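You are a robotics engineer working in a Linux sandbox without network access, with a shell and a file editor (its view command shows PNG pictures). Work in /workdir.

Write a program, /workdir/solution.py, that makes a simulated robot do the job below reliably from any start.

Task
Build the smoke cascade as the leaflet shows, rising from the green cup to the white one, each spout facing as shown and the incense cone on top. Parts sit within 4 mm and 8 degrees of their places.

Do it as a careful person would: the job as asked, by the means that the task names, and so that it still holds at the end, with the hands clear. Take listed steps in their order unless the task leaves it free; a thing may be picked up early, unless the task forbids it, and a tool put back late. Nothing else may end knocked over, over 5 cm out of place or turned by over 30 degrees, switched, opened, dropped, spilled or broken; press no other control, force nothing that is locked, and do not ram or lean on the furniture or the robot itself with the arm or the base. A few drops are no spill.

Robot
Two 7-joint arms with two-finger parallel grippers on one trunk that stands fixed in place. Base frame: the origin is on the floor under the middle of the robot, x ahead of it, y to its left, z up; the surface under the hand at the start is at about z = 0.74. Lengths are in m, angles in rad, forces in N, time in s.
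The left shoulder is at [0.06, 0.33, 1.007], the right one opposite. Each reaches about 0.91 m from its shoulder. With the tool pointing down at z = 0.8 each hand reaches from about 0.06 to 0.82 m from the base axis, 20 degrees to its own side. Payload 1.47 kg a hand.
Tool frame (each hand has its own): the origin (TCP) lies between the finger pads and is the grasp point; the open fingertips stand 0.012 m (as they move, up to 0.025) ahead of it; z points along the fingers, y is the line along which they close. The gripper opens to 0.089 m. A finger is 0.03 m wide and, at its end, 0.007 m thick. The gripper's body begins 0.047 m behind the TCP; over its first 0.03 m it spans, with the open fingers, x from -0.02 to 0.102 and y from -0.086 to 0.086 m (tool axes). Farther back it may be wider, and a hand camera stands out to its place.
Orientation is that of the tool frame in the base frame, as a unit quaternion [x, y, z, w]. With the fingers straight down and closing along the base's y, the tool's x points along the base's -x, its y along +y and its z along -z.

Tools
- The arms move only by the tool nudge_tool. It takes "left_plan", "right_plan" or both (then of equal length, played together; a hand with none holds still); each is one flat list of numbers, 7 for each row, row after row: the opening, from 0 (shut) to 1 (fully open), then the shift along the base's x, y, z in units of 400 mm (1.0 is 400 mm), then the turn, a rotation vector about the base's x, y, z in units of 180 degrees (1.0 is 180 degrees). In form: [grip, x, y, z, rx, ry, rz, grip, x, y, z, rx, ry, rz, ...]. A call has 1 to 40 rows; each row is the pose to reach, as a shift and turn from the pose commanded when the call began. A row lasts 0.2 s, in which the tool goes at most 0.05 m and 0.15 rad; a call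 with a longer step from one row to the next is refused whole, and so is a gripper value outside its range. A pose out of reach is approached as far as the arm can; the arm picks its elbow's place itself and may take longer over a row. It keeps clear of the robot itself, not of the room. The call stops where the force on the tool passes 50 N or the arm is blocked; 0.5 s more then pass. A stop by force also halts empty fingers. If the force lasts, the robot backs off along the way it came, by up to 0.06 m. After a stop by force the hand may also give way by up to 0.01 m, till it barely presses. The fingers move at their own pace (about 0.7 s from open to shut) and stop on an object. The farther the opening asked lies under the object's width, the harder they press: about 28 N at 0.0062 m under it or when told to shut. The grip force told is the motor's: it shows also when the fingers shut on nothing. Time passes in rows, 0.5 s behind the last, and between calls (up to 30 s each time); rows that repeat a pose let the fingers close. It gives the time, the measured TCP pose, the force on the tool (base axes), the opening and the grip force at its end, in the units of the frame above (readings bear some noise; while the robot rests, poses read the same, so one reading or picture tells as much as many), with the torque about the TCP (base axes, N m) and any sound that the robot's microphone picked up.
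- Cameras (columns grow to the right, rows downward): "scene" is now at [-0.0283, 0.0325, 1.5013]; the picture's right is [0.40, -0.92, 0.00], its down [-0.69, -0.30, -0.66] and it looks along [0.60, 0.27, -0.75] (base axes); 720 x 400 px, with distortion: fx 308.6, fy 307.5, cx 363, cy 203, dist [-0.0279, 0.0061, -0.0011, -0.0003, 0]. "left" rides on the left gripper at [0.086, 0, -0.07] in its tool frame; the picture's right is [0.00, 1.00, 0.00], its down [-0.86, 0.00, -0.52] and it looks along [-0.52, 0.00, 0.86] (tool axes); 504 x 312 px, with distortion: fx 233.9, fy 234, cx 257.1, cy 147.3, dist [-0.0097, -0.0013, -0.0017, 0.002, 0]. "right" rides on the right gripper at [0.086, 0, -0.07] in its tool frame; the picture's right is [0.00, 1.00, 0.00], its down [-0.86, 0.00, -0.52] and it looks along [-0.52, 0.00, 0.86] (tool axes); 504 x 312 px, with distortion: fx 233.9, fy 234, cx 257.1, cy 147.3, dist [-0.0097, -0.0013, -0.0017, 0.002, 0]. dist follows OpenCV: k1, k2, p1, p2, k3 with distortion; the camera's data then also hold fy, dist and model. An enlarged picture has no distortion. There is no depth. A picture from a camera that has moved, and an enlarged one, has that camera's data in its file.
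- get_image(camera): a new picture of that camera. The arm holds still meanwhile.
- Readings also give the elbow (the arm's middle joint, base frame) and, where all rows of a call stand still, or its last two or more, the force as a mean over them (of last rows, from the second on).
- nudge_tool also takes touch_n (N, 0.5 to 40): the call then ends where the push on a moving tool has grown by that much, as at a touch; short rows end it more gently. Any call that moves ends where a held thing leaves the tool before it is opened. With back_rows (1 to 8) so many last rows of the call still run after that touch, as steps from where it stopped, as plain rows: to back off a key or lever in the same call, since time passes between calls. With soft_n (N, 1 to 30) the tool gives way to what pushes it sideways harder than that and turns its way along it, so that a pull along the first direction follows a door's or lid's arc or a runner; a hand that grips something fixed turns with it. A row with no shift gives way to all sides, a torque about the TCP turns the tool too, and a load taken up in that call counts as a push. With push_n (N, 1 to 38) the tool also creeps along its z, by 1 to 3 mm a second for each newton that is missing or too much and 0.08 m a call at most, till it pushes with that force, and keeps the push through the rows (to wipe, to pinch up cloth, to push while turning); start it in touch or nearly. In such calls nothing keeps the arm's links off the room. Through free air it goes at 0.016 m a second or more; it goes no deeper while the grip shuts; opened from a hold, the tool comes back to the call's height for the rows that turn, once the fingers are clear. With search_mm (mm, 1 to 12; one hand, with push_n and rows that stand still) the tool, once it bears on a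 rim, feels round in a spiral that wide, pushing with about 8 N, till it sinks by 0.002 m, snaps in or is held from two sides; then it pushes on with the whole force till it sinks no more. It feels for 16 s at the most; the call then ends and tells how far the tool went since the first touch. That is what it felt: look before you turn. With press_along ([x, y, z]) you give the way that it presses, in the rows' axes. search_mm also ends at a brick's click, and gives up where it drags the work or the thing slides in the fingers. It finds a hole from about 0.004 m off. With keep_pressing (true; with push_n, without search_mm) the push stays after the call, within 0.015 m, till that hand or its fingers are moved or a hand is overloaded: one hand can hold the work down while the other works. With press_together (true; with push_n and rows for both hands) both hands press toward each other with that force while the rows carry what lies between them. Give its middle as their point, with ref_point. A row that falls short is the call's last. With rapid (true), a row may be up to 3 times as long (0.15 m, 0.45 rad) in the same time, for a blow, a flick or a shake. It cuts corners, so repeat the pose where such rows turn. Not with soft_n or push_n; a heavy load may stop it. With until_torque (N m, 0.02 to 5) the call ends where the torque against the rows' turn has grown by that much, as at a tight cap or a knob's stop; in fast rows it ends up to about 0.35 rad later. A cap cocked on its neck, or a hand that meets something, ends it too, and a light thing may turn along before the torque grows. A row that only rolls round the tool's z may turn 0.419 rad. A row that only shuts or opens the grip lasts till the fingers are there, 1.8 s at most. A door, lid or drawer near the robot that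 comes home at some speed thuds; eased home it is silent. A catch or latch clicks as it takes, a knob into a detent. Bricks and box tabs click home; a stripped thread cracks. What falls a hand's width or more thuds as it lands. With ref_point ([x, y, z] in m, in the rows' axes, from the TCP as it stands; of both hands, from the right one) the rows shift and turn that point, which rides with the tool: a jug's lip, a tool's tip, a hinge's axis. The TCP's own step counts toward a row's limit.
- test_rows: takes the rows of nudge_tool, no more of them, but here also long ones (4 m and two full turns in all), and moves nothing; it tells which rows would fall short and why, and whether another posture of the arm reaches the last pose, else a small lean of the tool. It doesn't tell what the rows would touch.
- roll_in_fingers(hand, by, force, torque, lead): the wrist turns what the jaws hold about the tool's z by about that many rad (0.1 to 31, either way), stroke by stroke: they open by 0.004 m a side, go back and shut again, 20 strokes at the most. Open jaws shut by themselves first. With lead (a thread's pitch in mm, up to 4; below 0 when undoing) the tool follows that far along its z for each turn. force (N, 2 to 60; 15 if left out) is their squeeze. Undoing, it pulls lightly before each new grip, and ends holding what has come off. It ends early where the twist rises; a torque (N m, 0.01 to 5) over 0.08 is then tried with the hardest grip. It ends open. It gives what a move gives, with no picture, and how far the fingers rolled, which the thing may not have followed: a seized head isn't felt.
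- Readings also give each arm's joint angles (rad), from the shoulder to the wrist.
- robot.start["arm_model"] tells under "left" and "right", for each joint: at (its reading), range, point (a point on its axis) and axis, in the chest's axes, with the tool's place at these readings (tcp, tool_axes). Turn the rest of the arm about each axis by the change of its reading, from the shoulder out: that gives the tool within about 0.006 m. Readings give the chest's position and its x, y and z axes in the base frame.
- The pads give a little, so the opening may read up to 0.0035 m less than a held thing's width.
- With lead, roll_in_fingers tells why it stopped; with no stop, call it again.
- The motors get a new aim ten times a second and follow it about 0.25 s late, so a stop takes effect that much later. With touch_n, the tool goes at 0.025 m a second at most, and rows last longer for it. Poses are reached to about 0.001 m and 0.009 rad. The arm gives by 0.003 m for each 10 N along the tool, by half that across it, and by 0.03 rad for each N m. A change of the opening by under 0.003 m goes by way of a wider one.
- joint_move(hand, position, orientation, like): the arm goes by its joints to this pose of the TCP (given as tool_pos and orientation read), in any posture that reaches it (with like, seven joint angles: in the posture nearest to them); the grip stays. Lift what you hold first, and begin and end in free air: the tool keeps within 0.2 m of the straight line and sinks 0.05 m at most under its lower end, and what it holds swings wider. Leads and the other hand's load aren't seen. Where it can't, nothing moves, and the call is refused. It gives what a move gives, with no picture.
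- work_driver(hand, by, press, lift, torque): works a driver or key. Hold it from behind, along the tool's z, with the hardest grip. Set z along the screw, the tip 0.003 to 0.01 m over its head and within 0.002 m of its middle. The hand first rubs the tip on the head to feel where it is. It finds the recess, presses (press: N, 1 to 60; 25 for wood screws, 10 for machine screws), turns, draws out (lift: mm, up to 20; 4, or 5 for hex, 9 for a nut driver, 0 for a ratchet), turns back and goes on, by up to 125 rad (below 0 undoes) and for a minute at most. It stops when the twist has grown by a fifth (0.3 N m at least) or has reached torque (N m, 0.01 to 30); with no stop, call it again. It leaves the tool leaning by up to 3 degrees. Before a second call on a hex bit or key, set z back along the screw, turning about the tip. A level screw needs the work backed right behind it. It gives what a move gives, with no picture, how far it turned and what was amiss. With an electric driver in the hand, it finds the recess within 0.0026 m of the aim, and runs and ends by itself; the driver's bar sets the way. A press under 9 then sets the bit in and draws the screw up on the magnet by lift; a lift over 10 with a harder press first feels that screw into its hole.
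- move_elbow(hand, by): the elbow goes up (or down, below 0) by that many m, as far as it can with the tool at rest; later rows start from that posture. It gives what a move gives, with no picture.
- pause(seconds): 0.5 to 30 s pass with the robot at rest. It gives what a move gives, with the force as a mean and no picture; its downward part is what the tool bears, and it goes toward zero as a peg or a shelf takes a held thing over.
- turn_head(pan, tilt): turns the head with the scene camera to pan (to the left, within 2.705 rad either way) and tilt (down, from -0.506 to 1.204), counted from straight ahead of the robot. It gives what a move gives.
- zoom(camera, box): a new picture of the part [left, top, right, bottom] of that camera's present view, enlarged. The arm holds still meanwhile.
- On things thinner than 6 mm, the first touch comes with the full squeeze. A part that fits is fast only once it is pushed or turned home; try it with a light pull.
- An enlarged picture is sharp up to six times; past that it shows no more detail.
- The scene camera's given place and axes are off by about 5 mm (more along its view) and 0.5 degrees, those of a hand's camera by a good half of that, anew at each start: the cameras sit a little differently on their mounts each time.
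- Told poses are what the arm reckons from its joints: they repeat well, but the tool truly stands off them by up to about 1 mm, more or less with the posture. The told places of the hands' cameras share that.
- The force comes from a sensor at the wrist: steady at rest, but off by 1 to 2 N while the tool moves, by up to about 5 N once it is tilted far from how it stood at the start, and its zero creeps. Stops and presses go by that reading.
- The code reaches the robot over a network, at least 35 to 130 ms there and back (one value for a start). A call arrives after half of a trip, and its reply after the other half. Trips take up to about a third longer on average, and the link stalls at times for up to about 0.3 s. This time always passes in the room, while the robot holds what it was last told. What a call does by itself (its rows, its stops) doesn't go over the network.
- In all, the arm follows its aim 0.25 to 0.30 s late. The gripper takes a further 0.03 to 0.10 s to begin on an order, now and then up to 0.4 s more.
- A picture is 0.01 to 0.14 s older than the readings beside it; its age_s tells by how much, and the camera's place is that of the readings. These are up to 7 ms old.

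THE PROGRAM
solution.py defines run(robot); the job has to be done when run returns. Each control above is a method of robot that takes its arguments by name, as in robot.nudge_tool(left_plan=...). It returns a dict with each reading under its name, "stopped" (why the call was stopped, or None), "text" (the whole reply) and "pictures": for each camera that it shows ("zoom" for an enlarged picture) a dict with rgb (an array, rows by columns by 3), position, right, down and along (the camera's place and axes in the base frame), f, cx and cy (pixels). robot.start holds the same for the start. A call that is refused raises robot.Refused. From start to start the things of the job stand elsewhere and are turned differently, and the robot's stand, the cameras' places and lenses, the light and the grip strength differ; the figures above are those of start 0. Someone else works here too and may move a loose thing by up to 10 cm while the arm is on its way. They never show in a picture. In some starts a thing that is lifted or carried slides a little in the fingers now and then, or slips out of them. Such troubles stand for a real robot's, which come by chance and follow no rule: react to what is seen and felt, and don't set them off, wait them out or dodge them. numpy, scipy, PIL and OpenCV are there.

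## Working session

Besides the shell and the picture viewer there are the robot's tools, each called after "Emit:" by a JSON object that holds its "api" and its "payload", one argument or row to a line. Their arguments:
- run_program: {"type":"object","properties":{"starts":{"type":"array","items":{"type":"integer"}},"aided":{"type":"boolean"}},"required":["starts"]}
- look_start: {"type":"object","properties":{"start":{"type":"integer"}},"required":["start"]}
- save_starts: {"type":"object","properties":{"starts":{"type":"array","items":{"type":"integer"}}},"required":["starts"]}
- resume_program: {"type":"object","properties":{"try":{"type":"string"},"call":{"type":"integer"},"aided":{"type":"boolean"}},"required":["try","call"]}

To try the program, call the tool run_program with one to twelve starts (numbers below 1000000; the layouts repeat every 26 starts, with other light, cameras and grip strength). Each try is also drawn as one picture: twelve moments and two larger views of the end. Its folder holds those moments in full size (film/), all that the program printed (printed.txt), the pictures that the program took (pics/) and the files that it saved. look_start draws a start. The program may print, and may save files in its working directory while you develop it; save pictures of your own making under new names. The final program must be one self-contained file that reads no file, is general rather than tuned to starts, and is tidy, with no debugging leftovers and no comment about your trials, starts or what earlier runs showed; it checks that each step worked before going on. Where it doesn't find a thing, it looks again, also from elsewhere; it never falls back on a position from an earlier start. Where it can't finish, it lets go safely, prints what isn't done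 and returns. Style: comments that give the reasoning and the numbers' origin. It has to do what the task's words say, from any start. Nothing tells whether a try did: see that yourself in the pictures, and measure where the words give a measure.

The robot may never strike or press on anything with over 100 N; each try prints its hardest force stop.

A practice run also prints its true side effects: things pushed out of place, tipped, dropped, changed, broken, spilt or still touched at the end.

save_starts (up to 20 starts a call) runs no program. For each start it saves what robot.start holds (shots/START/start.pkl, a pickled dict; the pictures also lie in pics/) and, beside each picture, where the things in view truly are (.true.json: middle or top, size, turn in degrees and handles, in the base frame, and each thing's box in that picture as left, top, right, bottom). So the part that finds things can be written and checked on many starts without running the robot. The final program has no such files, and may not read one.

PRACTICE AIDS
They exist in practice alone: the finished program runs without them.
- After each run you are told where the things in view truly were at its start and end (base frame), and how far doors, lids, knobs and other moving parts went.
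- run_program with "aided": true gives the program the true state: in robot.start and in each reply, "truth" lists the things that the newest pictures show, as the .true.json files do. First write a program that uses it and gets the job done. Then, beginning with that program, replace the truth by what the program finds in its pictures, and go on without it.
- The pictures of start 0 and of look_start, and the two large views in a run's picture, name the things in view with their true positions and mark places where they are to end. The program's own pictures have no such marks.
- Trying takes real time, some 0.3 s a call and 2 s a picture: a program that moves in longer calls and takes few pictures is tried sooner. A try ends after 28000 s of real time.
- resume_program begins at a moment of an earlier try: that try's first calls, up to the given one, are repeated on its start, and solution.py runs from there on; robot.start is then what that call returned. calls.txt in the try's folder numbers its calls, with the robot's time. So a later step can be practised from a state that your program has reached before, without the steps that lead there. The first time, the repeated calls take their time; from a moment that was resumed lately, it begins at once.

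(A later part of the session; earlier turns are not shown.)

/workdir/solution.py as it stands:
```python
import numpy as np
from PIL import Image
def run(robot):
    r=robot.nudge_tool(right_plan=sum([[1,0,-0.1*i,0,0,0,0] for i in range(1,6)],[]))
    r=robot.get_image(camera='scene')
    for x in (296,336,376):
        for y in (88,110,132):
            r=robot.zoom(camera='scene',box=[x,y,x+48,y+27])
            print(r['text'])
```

View /workdir/dev/all0.png

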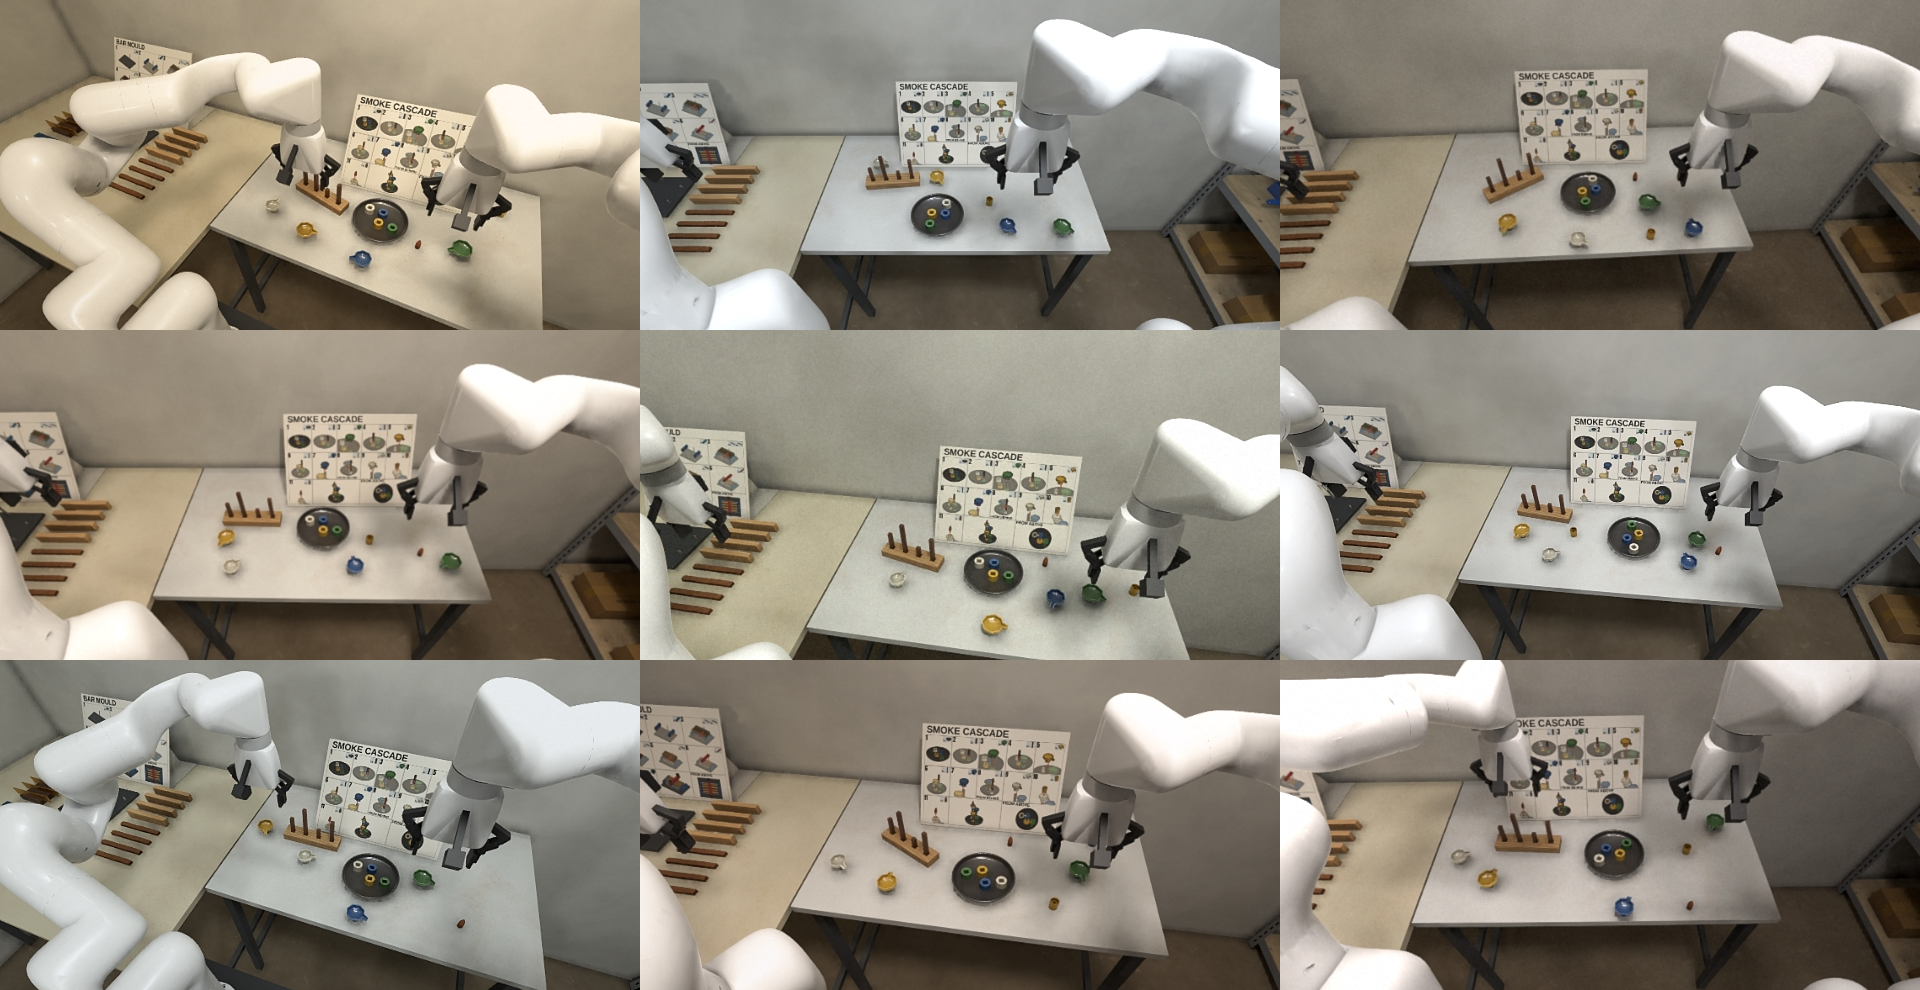

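View /workdir/dev/all1.png

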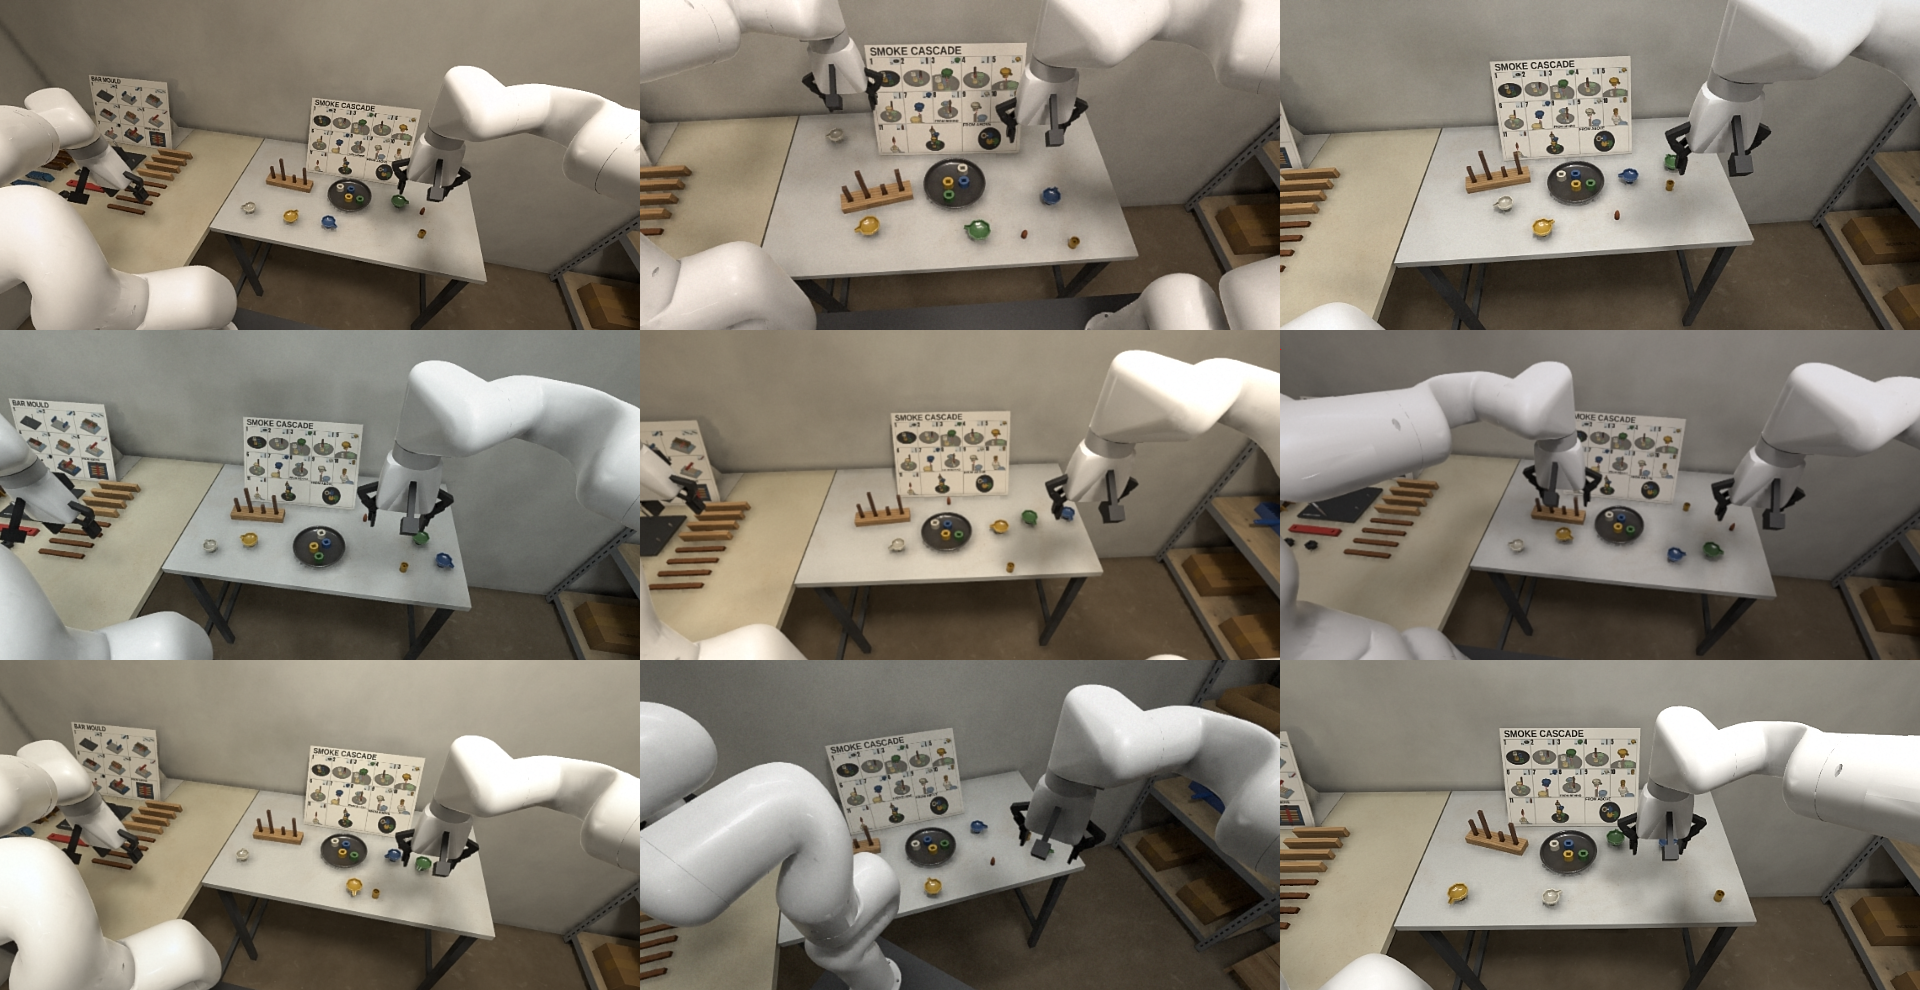

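View /workdir/dev/all2.png

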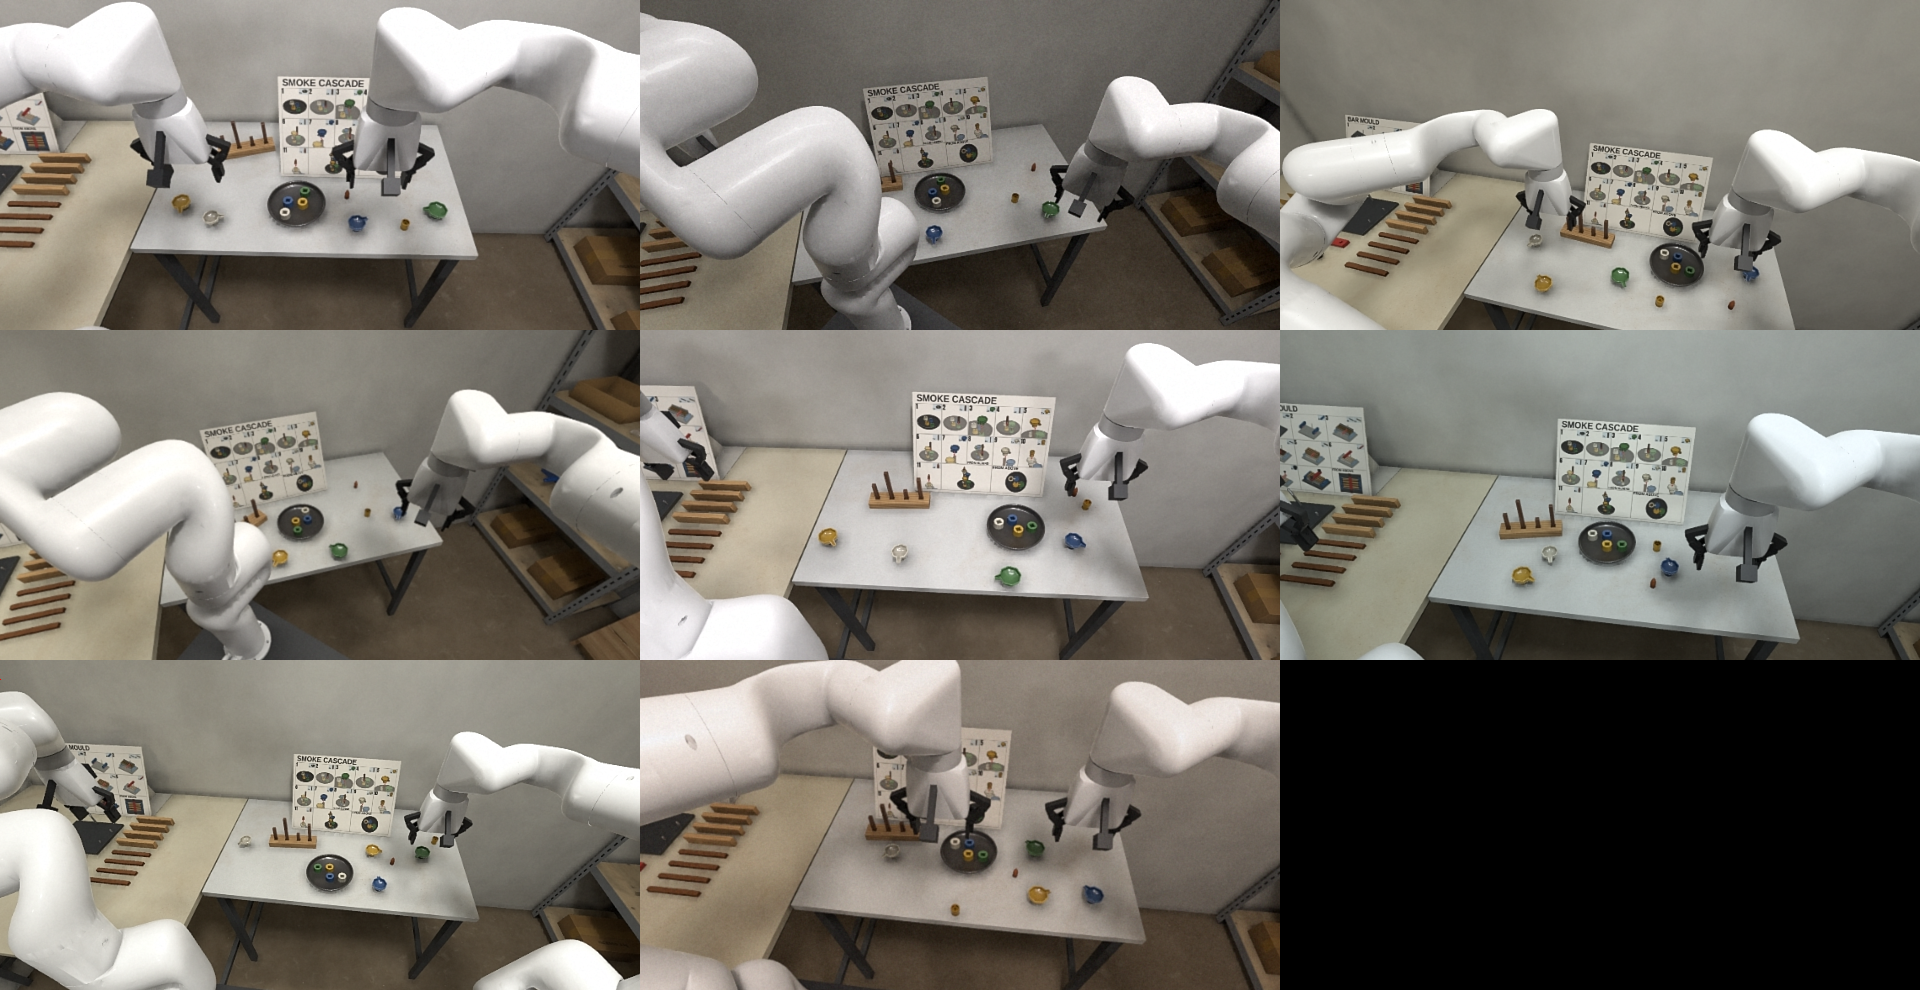

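```bash
cd /workdir; cat > dev/base.py <<'E'
import numpy as np, pickle
from scipy.spatial.transform import Rotation as Rot
def Rz(a): return Rot.from_rotvec([0,0,a]).as_matrix()
def Ry(a): return Rot.from_rotvec([0,a,0]).as_matrix()
def Rx(a): return Rot.from_rotvec([a,0,0]).as_matrix()
DOWN=np.diag([-1.,1,-1])
def tool_R(yaw,tilt=0): return Rz(yaw)@Ry(-tilt)@DOWN
CAM=np.array([0.086,0,-0.07]); CAL=np.array([-0.52,0,0.86]); CAL/=np.linalg.norm(CAL)
class B:
    def __init__(s,robot):
        s.robot=robot; s.r=robot.start; s.cmd={}; s.grip={}; s.log=[]
        for h in('left','right'):
            s.cmd[h]=s.pose(h); s.grip[h]=min(1,s.r[h+'_width']/0.0888)
    def pose(s,h): return np.array(s.r[h+'_tool_pos']),Rot.from_quat(s.r[h+'_orientation']).as_matrix()
    def go(s,h,p=None,R=None,grip=None,step=0.04,astep=0.13,hold=0,**kw):
        p0,R0=s.cmd[h]
        p=p0 if p is None else np.array(p,float); R=R0 if R is None else R
        if grip is not None: s.grip[h]=grip
        rv=Rot.from_matrix(R@R0.T).as_rotvec()
        n=max(1,int(np.ceil(max(np.linalg.norm(p-p0)/step,np.linalg.norm(rv)/astep))))
        n=min(n,40-hold)
        rows=[]
        for i in list(range(1,n+1))+[n]*hold:
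            rows+=[s.grip[h],*((p-p0)*i/n/0.4),*(rv*i/n/np.pi)]
        s.r=s.robot.nudge_tool(**{h+'_plan':[float(x) for x in rows]},**kw)
        s.cmd[h]=(p,R)
        pm,Rm=s.pose(h)
        print('go',h,np.round(p,4),'err mm',np.round((pm-p)*1000,1),'rot',np.round(np.degrees(Rot.from_matrix(Rm@R.T).as_rotvec()),2),s.r['stopped'],'F',s.r[h+'_wrist_force'],'w',s.r[h+'_width'],s.r[h+'_gripper_force'],'t',s.r['time'])
        if s.r['stopped']: s.cmd[h]=(pm,Rm); print(s.r['text'])
        return s.r
    def look_at(s,h,target,dist,yaw,tilt):
        R=tool_R(yaw,tilt); p=np.array(target)-R@(CAM+CAL*dist)
        return s.go(h,p,R,hold=1)
    def pic(s,h,tag=None):
        r=s.robot.get_image(camera=h); s.log.append((tag,r)); return r['pictures'][h]
    def zoom(s,h,box,tag=None):
        r=s.robot.zoom(camera=h,box=[float(b) for b in box]); s.log.append((tag,r)); return r['pictures']['zoom']
    def zoomc(s,h,k,du=0,dv=0,tag=None):
        c=s.robot.start['pictures'][h]; H,W=c['rgb'].shape[:2]
        return s.zoom(h,[c['cx']+du-W/2/k,c['cy']+dv-H/2/k,c['cx']+du+W/2/k,c['cy']+dv+H/2/k],tag)
    def save(s): pickle.dump(s.log,open('log.pkl','wb'))
E
cat dev/base.py - > solution.py <<'E'
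def run(robot):
    b=B(robot)
    print(robot.start.get('truth'))
    b.go('right',[0.45,-0.1,1.05])
    # leaflet
    b.look_at('right',[0.86,0.03,0.86],0.38,0,0.6)
    b.pic('right')
    for dv in (-50,0,50):
        for du in (-84,0,84):
            b.zoomc('right',5.5,du,dv)
    b.save()
E
```

```text
(no output)
```

Emit:
{"api": "run_program", "payload": {
  "starts": [1],
  "aided": true
}}

```text
start 1: the program ran to its end; ended at 4 s after 12 calls; force stops 0; side effects: none; picture: runs/005_start1/film.png
truly, at the start (base frame, m): black basin middle [0.533, 0.076, 0.753], turned 177.0 degrees; shortest stem middle [0.689, 0.221, 0.773], turned -84.0 degrees; green spouted cup middle [0.474, -0.322, 0.756], turned -121.0 degrees; short stem middle [0.68, 0.312, 0.785], turned -84.0 degrees; yellow spouted cup middle [0.691, 0.082, 0.756], turned -146.0 degrees; long stem middle [0.693, 0.175, 0.797], turned -84.0 degrees; blue spouted cup middle [0.478, -0.15, 0.756], turned -138.0 degrees; longest stem middle [0.684, 0.267, 0.809], turned -84.0 degrees; white spouted cup middle [0.77, 0.301, 0.756], turned -88.0 degrees; brass cone collar middle [0.589, -0.097, 0.753], turned 38.0 degrees; incense cone middle [0.704, -0.149, 0.758], turned -106.0 degrees; raw paste bar middle [0.452, 0.845, 0.746], turned -90.0 degrees; raw paste bar middle [0.405, 0.845, 0.746], turned -90.0 degrees; raw paste bar middle [0.499, 0.845, 0.746], turned -90.0 degrees; raw paste bar middle [0.546, 0.845, 0.746], turned -90.0 degrees; wooden punch middle [0.595, 0.845, 0.756], turned -90.0 degrees
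truly, at the end (base frame, m): black basin middle [0.533, 0.076, 0.753], turned 177.0 degrees; shortest stem middle [0.689, 0.221, 0.773], turned -84.0 degrees; green spouted cup middle [0.474, -0.322, 0.756], turned -121.0 degrees; short stem middle [0.68, 0.312, 0.785], turned -84.0 degrees; yellow spouted cup middle [0.691, 0.082, 0.756], turned -146.0 degrees; long stem middle [0.693, 0.175, 0.797], turned -84.0 degrees; blue spouted cup middle [0.478, -0.15, 0.756], turned -138.0 degrees; longest stem middle [0.684, 0.267, 0.809], turned -84.0 degrees; white spouted cup middle [0.77, 0.301, 0.756], turned -88.0 degrees; brass cone collar middle [0.589, -0.097, 0.753], turned 38.0 degrees; incense cone middle [0.704, -0.149, 0.758], turned -106.0 degrees; leaflet middle [0.864, 0.015, 0.873], turned -90.0 degrees; raw paste bar middle [0.452, 0.845, 0.746], turned -90.0 degrees; raw paste bar middle [0.405, 0.845, 0.746], turned -90.0 degrees; raw paste bar middle [0.499, 0.845, 0.746], turned -90.0 degrees; stem holder middle [0.687, 0.244, 0.752], turned -84.0 degrees
, 0.026], 'yaw': 177.0, 'tilt': 0, 'foot_top_z': [0.74, 0.766]}, {'name': 'shortest stem', 'centre': [0.689, 0.221, 0.773], 'size': [0.012, 0.012, 0.05], 'yaw': -84.0, 'tilt': 0, 'foot_top_z': [0.748, 0.798]}, {'name': 'green spouted cup', 'centre': [0.474, -0.322, 0.756], 'size': [0.068, 0.056, 0.032], 'yaw': -121.0, 'tilt': 0, 'foot_top_z': [0.74, 0.772]}, {'name': 'short stem', 'centre': [0.68, 0.312, 0.785], 'size': [0.012, 0.012, 0.074], 'yaw': -84.0, 'tilt': 0, 'foot_top_z': [0.748, 0.822]}, {'name': 'yellow spouted cup', 'centre': [0.691, 0.082, 0.756], 'size': [0.065, 0.053, 0.032], 'yaw': -146.0, 'tilt': 0, 'foot_top_z': [0.74, 0.772]}, {'name': 'long stem', 'centre': [0.693, 0.175, 0.797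], 'size': [0.012, 0.012, 0.098], 'yaw': -84.0, 'tilt': 0, 'foot_top_z': [0.748, 0.846]}, {'name': 'blue spouted cup', 'centre': [0.478, -0.15, 0.756], 'size': [0.061, 0.049, 0.032], 'yaw': -138.0, 'tilt': 0, 'foot_top_z': [0.74, 0.772]}, {'name': 'longest stem', 'centre': [0.684, 0.267, 0.809], 'size': [0.012, 0.012, 0.122], 'yaw': -84.0, 'tilt': 0, 'foot_top_z': [0.748, 0.87]}, {'name': 'white spouted cup', 'centre': [0.77, 0.301, 0.756], 'size': [0.058, 0.046, 0.032], 'yaw': -88.0, 'tilt': 0, 'foot_top_z': [0.74, 0.772]}, {'name': 'brass cone collar', 'centre': [0.589, -0.097, 0.753], 'size': [0.024, 0.023, 0.027], 'yaw': 38.0, 'tilt': 0, 'foot_top_z': [0.74, 0.767]}, {'name': 'incense cone', 'centre': [0.704, -0.149, 0.758], 'size': [0.015, 0.015, 0.037], 'yaw': -106.0, 'tilt': 0, 'foot_top_z': [0.74, 0.777]}, {'name': 'raw paste bar', 'centre': [0.452, 0.845, 0.746], 'size': [0.162, 0.017, 0.012], 'yaw': -90.0, 'tilt': 0, 'foot_top_z': [0.74, 0.752]}, {'name': 'raw paste bar', 'centre': [0.405, 0.845, 0.746], 'size': [0.162, 0.017, 0.012], 'yaw': -90.0, 'tilt': 0, 'foot_top_z': [0.74, 0.752]}, {'name': 'raw paste bar', 'centre': [0.499, 0.845, 0.746], 'size': [0.162, 0.017, 0.012], 'yaw': -90.0, 'tilt': 0, 'foot_top_z': [0.74, 0.752]}, {'name': 'raw paste bar', 'centre': [0.546, 0.845, 0.746], 'size': [0.162, 0.017, 0.012], 'yaw': -90.0, 'tilt': 0, 'foot_top_z': [0.74, 0.752]}, {'name': 'wooden punch', 'centre': [0.595, 0.845, 0.756], 'size': [0.165, 0.018, 0.032], 'yaw': -90.0, 'tilt': 0, 'foot_top_z': [0.74, 0.772]}]
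go right [ 0.45 -0.1   1.05] err mm [ 0.4  0.  -0.2] rot [ 0.    0.11 -0.11] None F [0.1, 0.0, -0.2] w 0.0888 0.1 t 1.2
go right [0.6246 0.03   1.0081] err mm [-0.4  0.4 -0.5] rot [ 0.14  0.08 -0.08] None F [0.6, -1.5, -1.7] w 0.0888 0.0 t 3.3
```

```bash
cd /workdir; ls runs/005_start1 runs/005_start1/pics; python3 - <<'E'
import pickle, numpy as np
from PIL import Image
L=pickle.load(open('runs/005_start1/log.pkl','rb'))
z=[r['pictures']['zoom']['rgb'] for t,r in L[1:]]
print(z[0].shape, L[1][1]['text'])
im=np.vstack([np.hstack(z[i:i+3]) for i in (0,3,6)])
Image.fromarray(im[::-1,::-1]).save('dev/v.png')
E
```

```text
runs/005_start1:
calls.txt
film
film.png
log.pkl
pics
printed.txt
solution.py

runs/005_start1/pics:
000_left.json
000_left.png
000_right.json
000_right.png
000_scene.json
000_scene.png
003_right.json
003_right.png
004_zoom.json
004_zoom.png
005_zoom.json
005_zoom.png
006_zoom.json
006_zoom.png
007_zoom.json
007_zoom.png
008_zoom.json
008_zoom.png
009_zoom.json
009_zoom.png
010_zoom.json
010_zoom.png
011_zoom.json
011_zoom.png
012_zoom.json
012_zoom.png
(313, 504, 3) 5.45 times; it has an f, cx and cy of its own
```

View /workdir/dev/v.png

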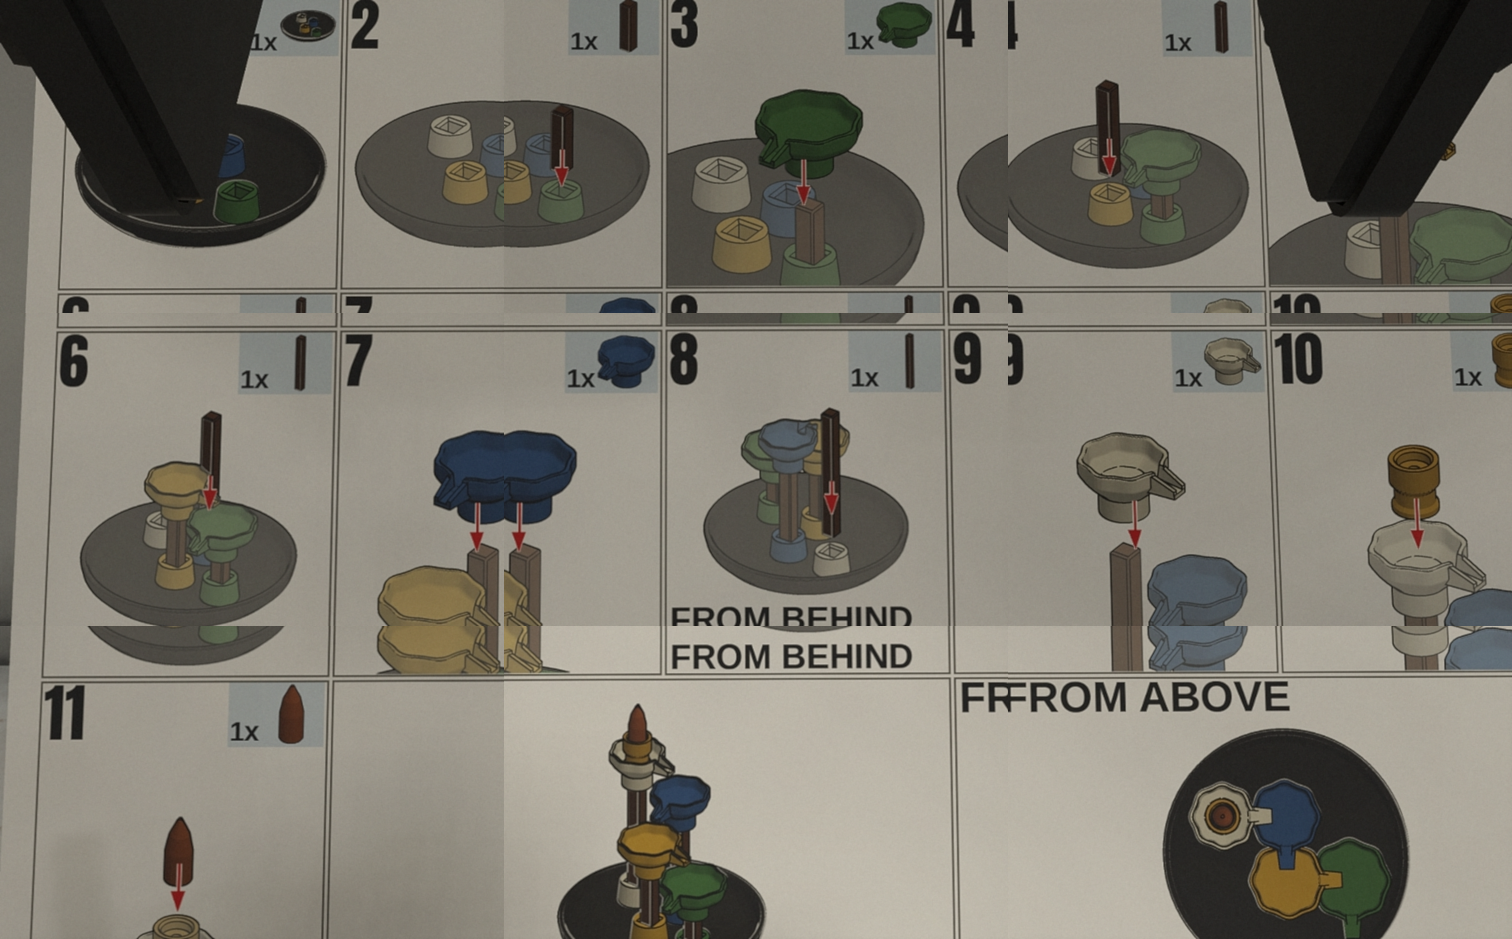

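```bash
cd /workdir; cat dev/base.py - > solution.py <<'E'
def run(robot):
    b=B(robot); h='right'
    b.go(h,[0.45,-0.1,1.05])
    V=-np.arctan2(0.52,0.86)
    b.look_at(h,[0.533,0.076,0.766],0.2,0,V); b.pic(h,'basin'); b.zoomc(h,2,tag='basin'); b.zoomc(h,3.5,tag='basin')
    for n,p in (('blue',[0.478,-0.15,0.772]),('green',[0.474,-0.322,0.772]),('collar',[0.589,-0.097,0.767])):
        b.look_at(h,p,0.2,0,V); b.zoomc(h,3.5 if n!='collar' else 6,tag=n)
    b.go(h,[0.45,-0.1,1.0],tool_R(0,0))
    b.look_at(h,[0.704,-0.149,0.758],0.22,0,0.6); b.zoomc(h,6,tag='cone')
    b.look_at(h,[0.589,-0.097,0.753],0.22,0,0.6); b.zoomc(h,6,tag='collar')
    b.look_at(h,[0.478,-0.15,0.756],0.22,0,0.6); b.zoomc(h,4,tag='blue')
    b.go(h,[0.45,0.0,0.95])
    b.look_at(h,[0.533,0.076,0.756],0.25,0.3,0.6); b.zoomc(h,3,tag='basin')
    b.go(h,[0.45,-0.2,1.0],tool_R(0,0))
    h='left'
    b.go(h,[0.45,0.3,1.05])
    b.look_at(h,[0.687,0.244,0.78],0.26,0,0.4); b.zoomc(h,2,tag='holder'); b.zoomc(h,6,tag='holder',du=-20)
    b.go(h,[0.5,0.244,0.98],tool_R(0,0))
    b.look_at(h,[0.687,0.244,0.78],0.26,0,-0.2); b.zoomc(h,2,tag='holder'); b.zoomc(h,6,tag='holder',du=-20)
    b.save()
E
cat > dev/sheet.py <<'E'
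import sys,pickle,numpy as np,cv2
from PIL import Image
def sheet(ims,cols=3,out='dev/v.png',scale=1,labels=None):
    H=max(i.shape[0] for i in ims); W=max(i.shape[1] for i in ims)
    rows=(len(ims)+cols-1)//cols
    S=np.zeros((rows*H,cols*W,3),np.uint8)
    for k,i in enumerate(ims):
        i=np.ascontiguousarray(i.copy())
        if i.ndim==2: i=np.dstack([i]*3)
        if labels: cv2.putText(i,str(labels[k]),(4,16),0,0.5,(255,0,0),1,cv2.LINE_AA)
        S[k//cols*H:k//cols*H+i.shape[0],k%cols*W:k%cols*W+i.shape[1]]=i
    if scale!=1: S=cv2.resize(S,None,fx=scale,fy=scale,interpolation=cv2.INTER_AREA if scale<1 else cv2.INTER_CUBIC)
    Image.fromarray(S).save(out)
if __name__=='__main__':
    L=pickle.load(open(sys.argv[1]+'/log.pkl','rb'))
    idx=eval(sys.argv[2]) if len(sys.argv)>2 else range(len(L))
    sheet([list(L[i][1]['pictures'].values())[0]['rgb'] for i in idx],int(sys.argv[3]) if len(sys.argv)>3 else 3,labels=[f'{i} {L[i][0]}' for i in idx])
E
```

```text
(no output)
```

Emit:
{"api": "run_program", "payload": {
  "starts": [1]
}}

```text
start 1: the program ran to its end; ended at 31 s after 30 calls; force stops 0; side effects: none; picture: runs/006_start1/film.png
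truly, at the start (base frame, m): black basin middle [0.533, 0.076, 0.753], turned 177.0 degrees; shortest stem middle [0.689, 0.221, 0.773], turned -84.0 degrees; green spouted cup middle [0.474, -0.322, 0.756], turned -121.0 degrees; short stem middle [0.68, 0.312, 0.785], turned -84.0 degrees; yellow spouted cup middle [0.691, 0.082, 0.756], turned -146.0 degrees; long stem middle [0.693, 0.175, 0.797], turned -84.0 degrees; blue spouted cup middle [0.478, -0.15, 0.756], turned -138.0 degrees; longest stem middle [0.684, 0.267, 0.809], turned -84.0 degrees; white spouted cup middle [0.77, 0.301, 0.756], turned -88.0 degrees; brass cone collar middle [0.589, -0.097, 0.753], turned 38.0 degrees; incense cone middle [0.704, -0.149, 0.758], turned -106.0 degrees; raw paste bar middle [0.452, 0.845, 0.746], turned -90.0 degrees; raw paste bar middle [0.405, 0.845, 0.746], turned -90.0 degrees; raw paste bar middle [0.499, 0.845, 0.746], turned -90.0 degrees; raw paste bar middle [0.546, 0.845, 0.746], turned -90.0 degrees; wooden punch middle [0.595, 0.845, 0.756], turned -90.0 degrees
truly, at the end (base frame, m): black basin middle [0.533, 0.076, 0.753], turned 177.0 degrees; shortest stem middle [0.689, 0.221, 0.773], turned -84.0 degrees; green spouted cup middle [0.474, -0.322, 0.756], turned -121.0 degrees; short stem middle [0.68, 0.312, 0.785], turned -84.0 degrees; yellow spouted cup middle [0.691, 0.082, 0.756], turned -146.0 degrees; long stem middle [0.693, 0.175, 0.797], turned -84.0 degrees; blue spouted cup middle [0.478, -0.15, 0.756], turned -138.0 degrees; longest stem middle [0.684, 0.267, 0.809], turned -84.0 degrees; white spouted cup middle [0.77, 0.301, 0.756], turned -88.0 degrees; brass cone collar middle [0.589, -0.097, 0.753], turned 38.0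 degrees; incense cone middle [0.704, -0.149, 0.758], turned -106.0 degrees; stem holder middle [0.687, 0.244, 0.752], turned -84.0 degrees; leaflet middle [0.864, 0.015, 0.873], turned -90.0 degrees
go right [ 0.45 -0.1   1.05] err mm [ 0.4  0.  -0.2] rot [ 0.    0.11 -0.11] None F [0.1, 0.0, -0.2] w 0.0888 0.1 t 1.2
go right [0.5704 0.076  0.8616] err mm [-20.9 -30.2  31.3] rot [ 0.22 -5.28 -0.06] None F [-0.8, -0.4, 1.0] w 0.0888 0.0 t 3.6
go right [ 0.5154 -0.15    0.8676] err mm [-21.3 -30.   31.3] rot [ 0.11 -5.28 -0.03] None F [-0.9, -0.2, 0.6] w 0.0888 0.0 t 6.0
go right [ 0.5114 -0.322   0.8676] err mm [-21.5 -30.   31.4] rot [ 0.14 -5.39  0.08] None F [-0.7, 0.0, 0.5] w 0.0888 0.0 t 7.8
go right [ 0.6264 -0.097   0.8626] err mm [-21.7 -29.4  31.2] rot [ 0.11 -5.28 -0.03] None F [-1.3, -0.2, 0.8] w 0.0888 0.1 t 10.1
go right [ 0.45 -0.1   1.  ] err mm [-21.2 -30.3  31.2] rot [ 0.34 -5.39  0.11] None F [0.3, -0.1, -0.5] w 0.0888 0.0 t 12.0
go right [ 0.6143 -0.149   0.8399] err mm [-21.  -30.1  31.1] rot [ 0.29 -5.25 -0.15] None F [0.8, -1.7, -1.7] w 0.0888 0.1 t 14.1
go right [ 0.4993 -0.097   0.8349] err mm [-21.5 -29.8  30.8] rot [-0.14 -5.35  0.08] None F [0.7, -1.9, -1.9] w 0.0888 0.0 t 15.7
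go right [ 0.3883 -0.15    0.8379] err mm [-21.4 -29.6  31.1] rot [-0.03 -5.35  0.11] None F [1.1, -1.8, -1.9] w 0.0888 0.1 t 17.4
go right [0.45 0.   0.95] err mm [-21.4 -29.3  31. ] rot [-0.25 -5.14  0.04] None F [0.7, -2.3, -2.1] w 0.0888 0.1 t 19.0
go right [0.4212 0.0414 0.8503] err mm [-21.2 -29.   30.6] rot [ 1.61 -5.22  0.05] None F [0.7, -2.1, -2.2] w 0.0888 0.1 t 20.4
go right [ 0.45 -0.2   1.  ] err mm [-21.6 -29.8  31. ] rot [ 0.23 -5.5   0.34] None F [0.2, -0.2, -0.8] w 0.0888 0.0 t 22.7
go left [0.45 0.3  1.05] err mm [-0.1  0.4 -0.4] rot [0.11 0.11 0.11] None F [0.0, 0.4, 0.1] w 0.0888 0.0 t 25.3
go left [0.5829 0.244  0.9016] err mm [-0.4 -0.2  0.3] rot [-0.22  0.19 -0.05] None F [-0.3, 0.0, 0.0] w 0.0888 0.1 t 27.3
go left [0.5   0.244 0.98 ] err mm [-0.3  0.3 -0.2] rot [ 0.   -0.23  0.11] None F [0.0, 0.0, 0.1] w 0.0888 0.1 t 28.9
go left [0.6697 0.244  0.9391] err mm [-0.6 -0.5 -0.1] rot [-0.02 -0.09 -0.23] None F [0.0, -0.1, 0.0] w 0.0888 0.1 t 30.9
```

```bash
cd /workdir; python3 dev/sheet.py runs/006_start1; python3 -c "
import pickle
L=pickle.load(open('runs/006_start1/log.pkl','rb'))
print(L[0][1]['text'])"
```

```text
taken
```

View /workdir/dev/v.png

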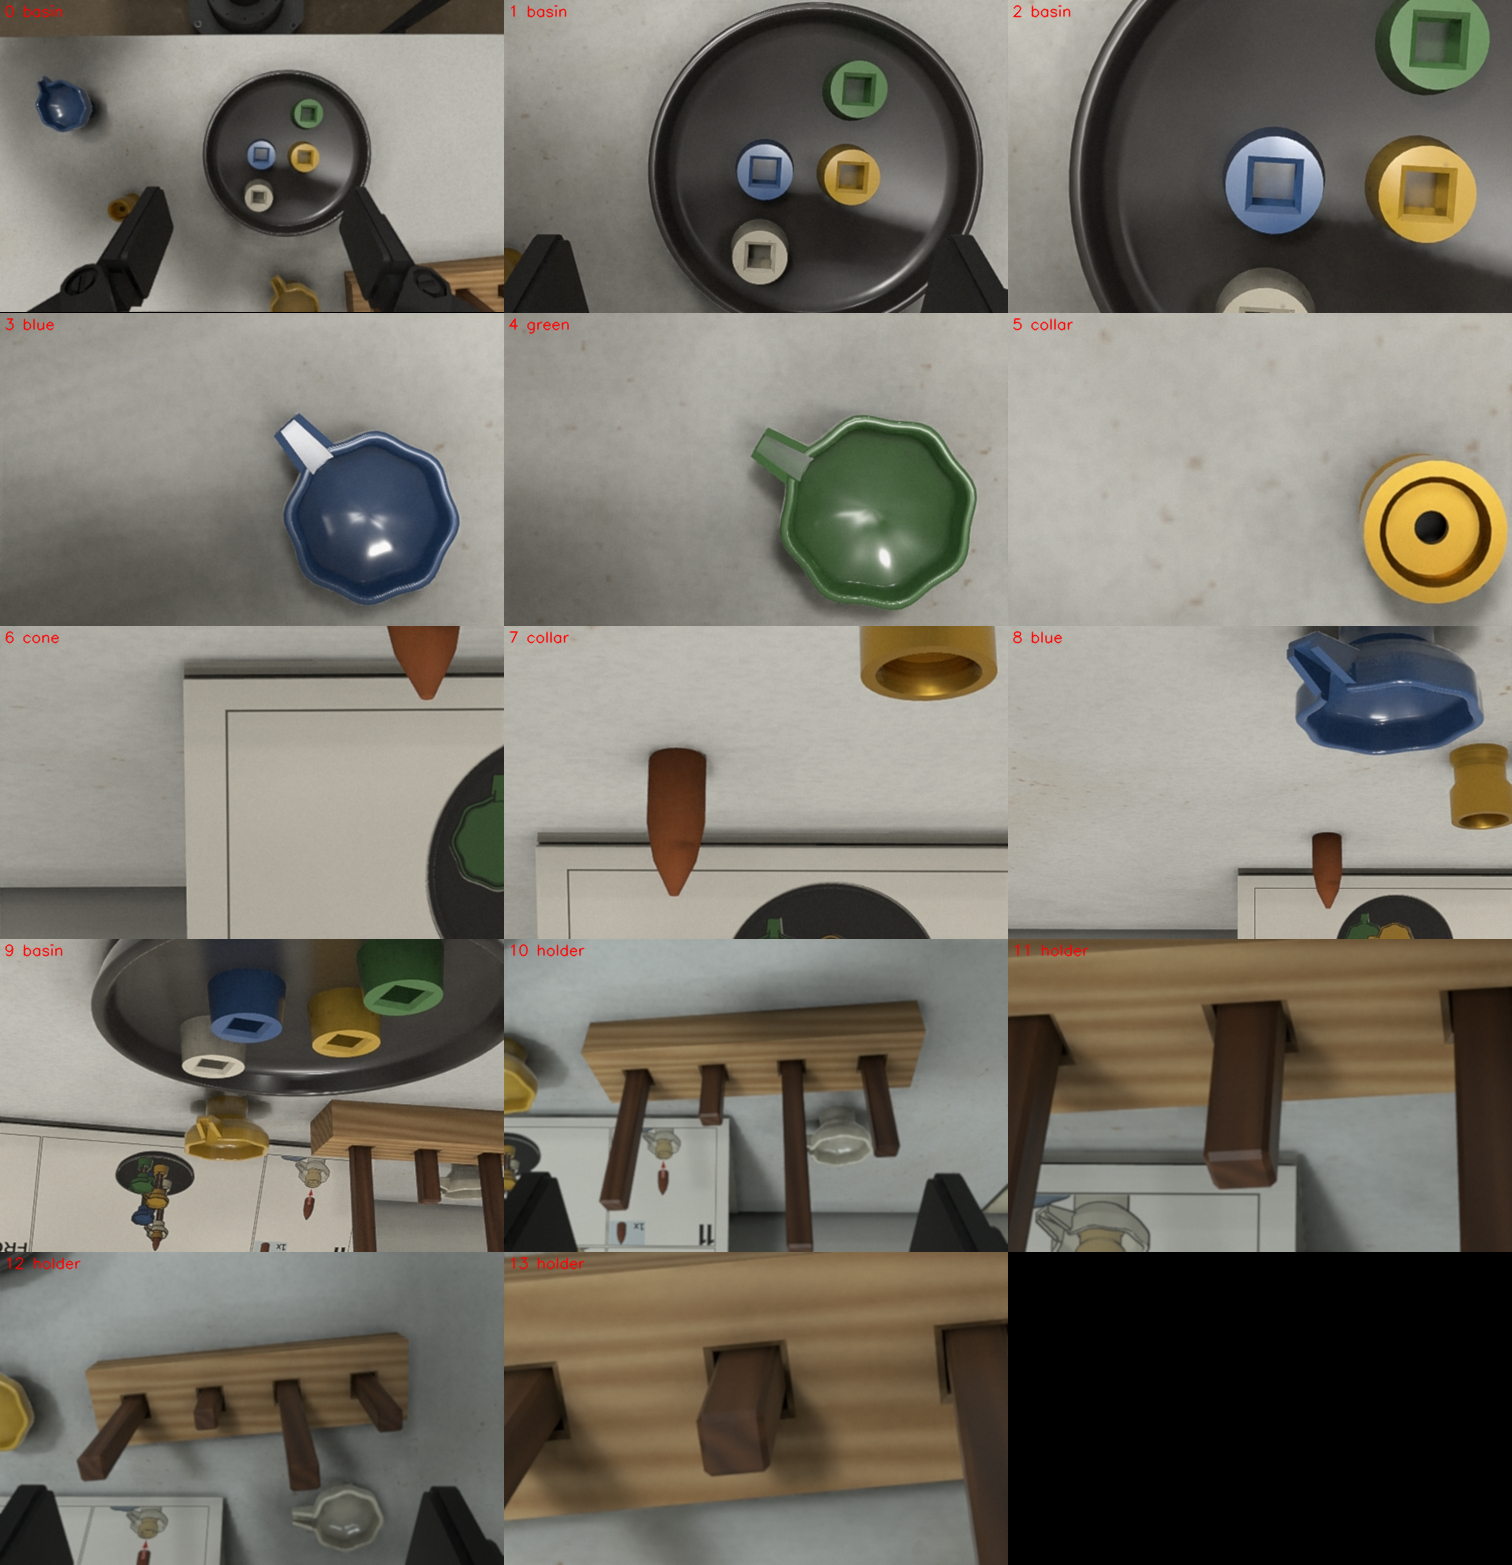

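```bash
cd /workdir; sed -i "s/if s.r\['stopped'\]: s.cmd/if s.r['stopped'] or np.linalg.norm(pm-p)>0.003: s.cmd/" dev/base.py; cat dev/base.py - > solution.py <<'E'
def run(robot):
    b=B(robot); h='right'
    b.go(h,[0.45,-0.1,0.95])
    b.go('left',[0.45,0.35,1.05],tool_R(-np.pi/2,0))
    b.look_at('left',[0.45,-0.1,0.98],0.33,-np.pi/2,np.pi/2-0.544)
    b.zoomc('left',2,tag='side')
    b.go(h,None,tool_R(np.pi/2,0),hold=1)
    b.zoomc('left',2,tag='front')
    b.zoomc('left',4,tag='front',dv=-15)
    b.go(h,grip=0.14,hold=4)
    b.zoomc('left',2,tag='front')
    b.zoomc('left',4,tag='front',dv=-15)
    b.pic('right')
    b.go(h,None,tool_R(0,0),hold=1)
    b.zoomc('left',4,tag='side',dv=-15)
    b.go(h,grip=1)
    # blue cup
    a=np.radians(-138); c=np.array([0.478,-0.15])-0.006*np.array([np.cos(a),np.sin(a)])
    b.go(h,[*c,0.85],tool_R(a+np.pi,0),hold=1)
    b.pic('right')
    b.go(h,[*c,0.757+0.0226],step=0.02,hold=1)
    b.pic('right')
    b.go(h,grip=0.042/0.0888,hold=3)
    b.pic('right')
    b.go(h,[0.45,-0.1,1.02],tool_R(0,0),hold=1)
    b.zoomc('left',6,tag='cup side',dv=10)
    b.go(h,None,tool_R(np.pi/2,0),hold=1)
    b.zoomc('left',6,tag='cup side',dv=10)
    b.go(h,[0.45,-0.0,0.98],Rx(np.pi/2)@tool_R(0,0),hold=1)
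    b.zoomc('left',6,tag='cup below')
    b.go(h,None,Rx(np.pi/2-0.4)@tool_R(0,0),hold=1)
    b.zoomc('left',6,tag='cup below',dv=-10)
    b.save()
E
```

```text
(no output)
```

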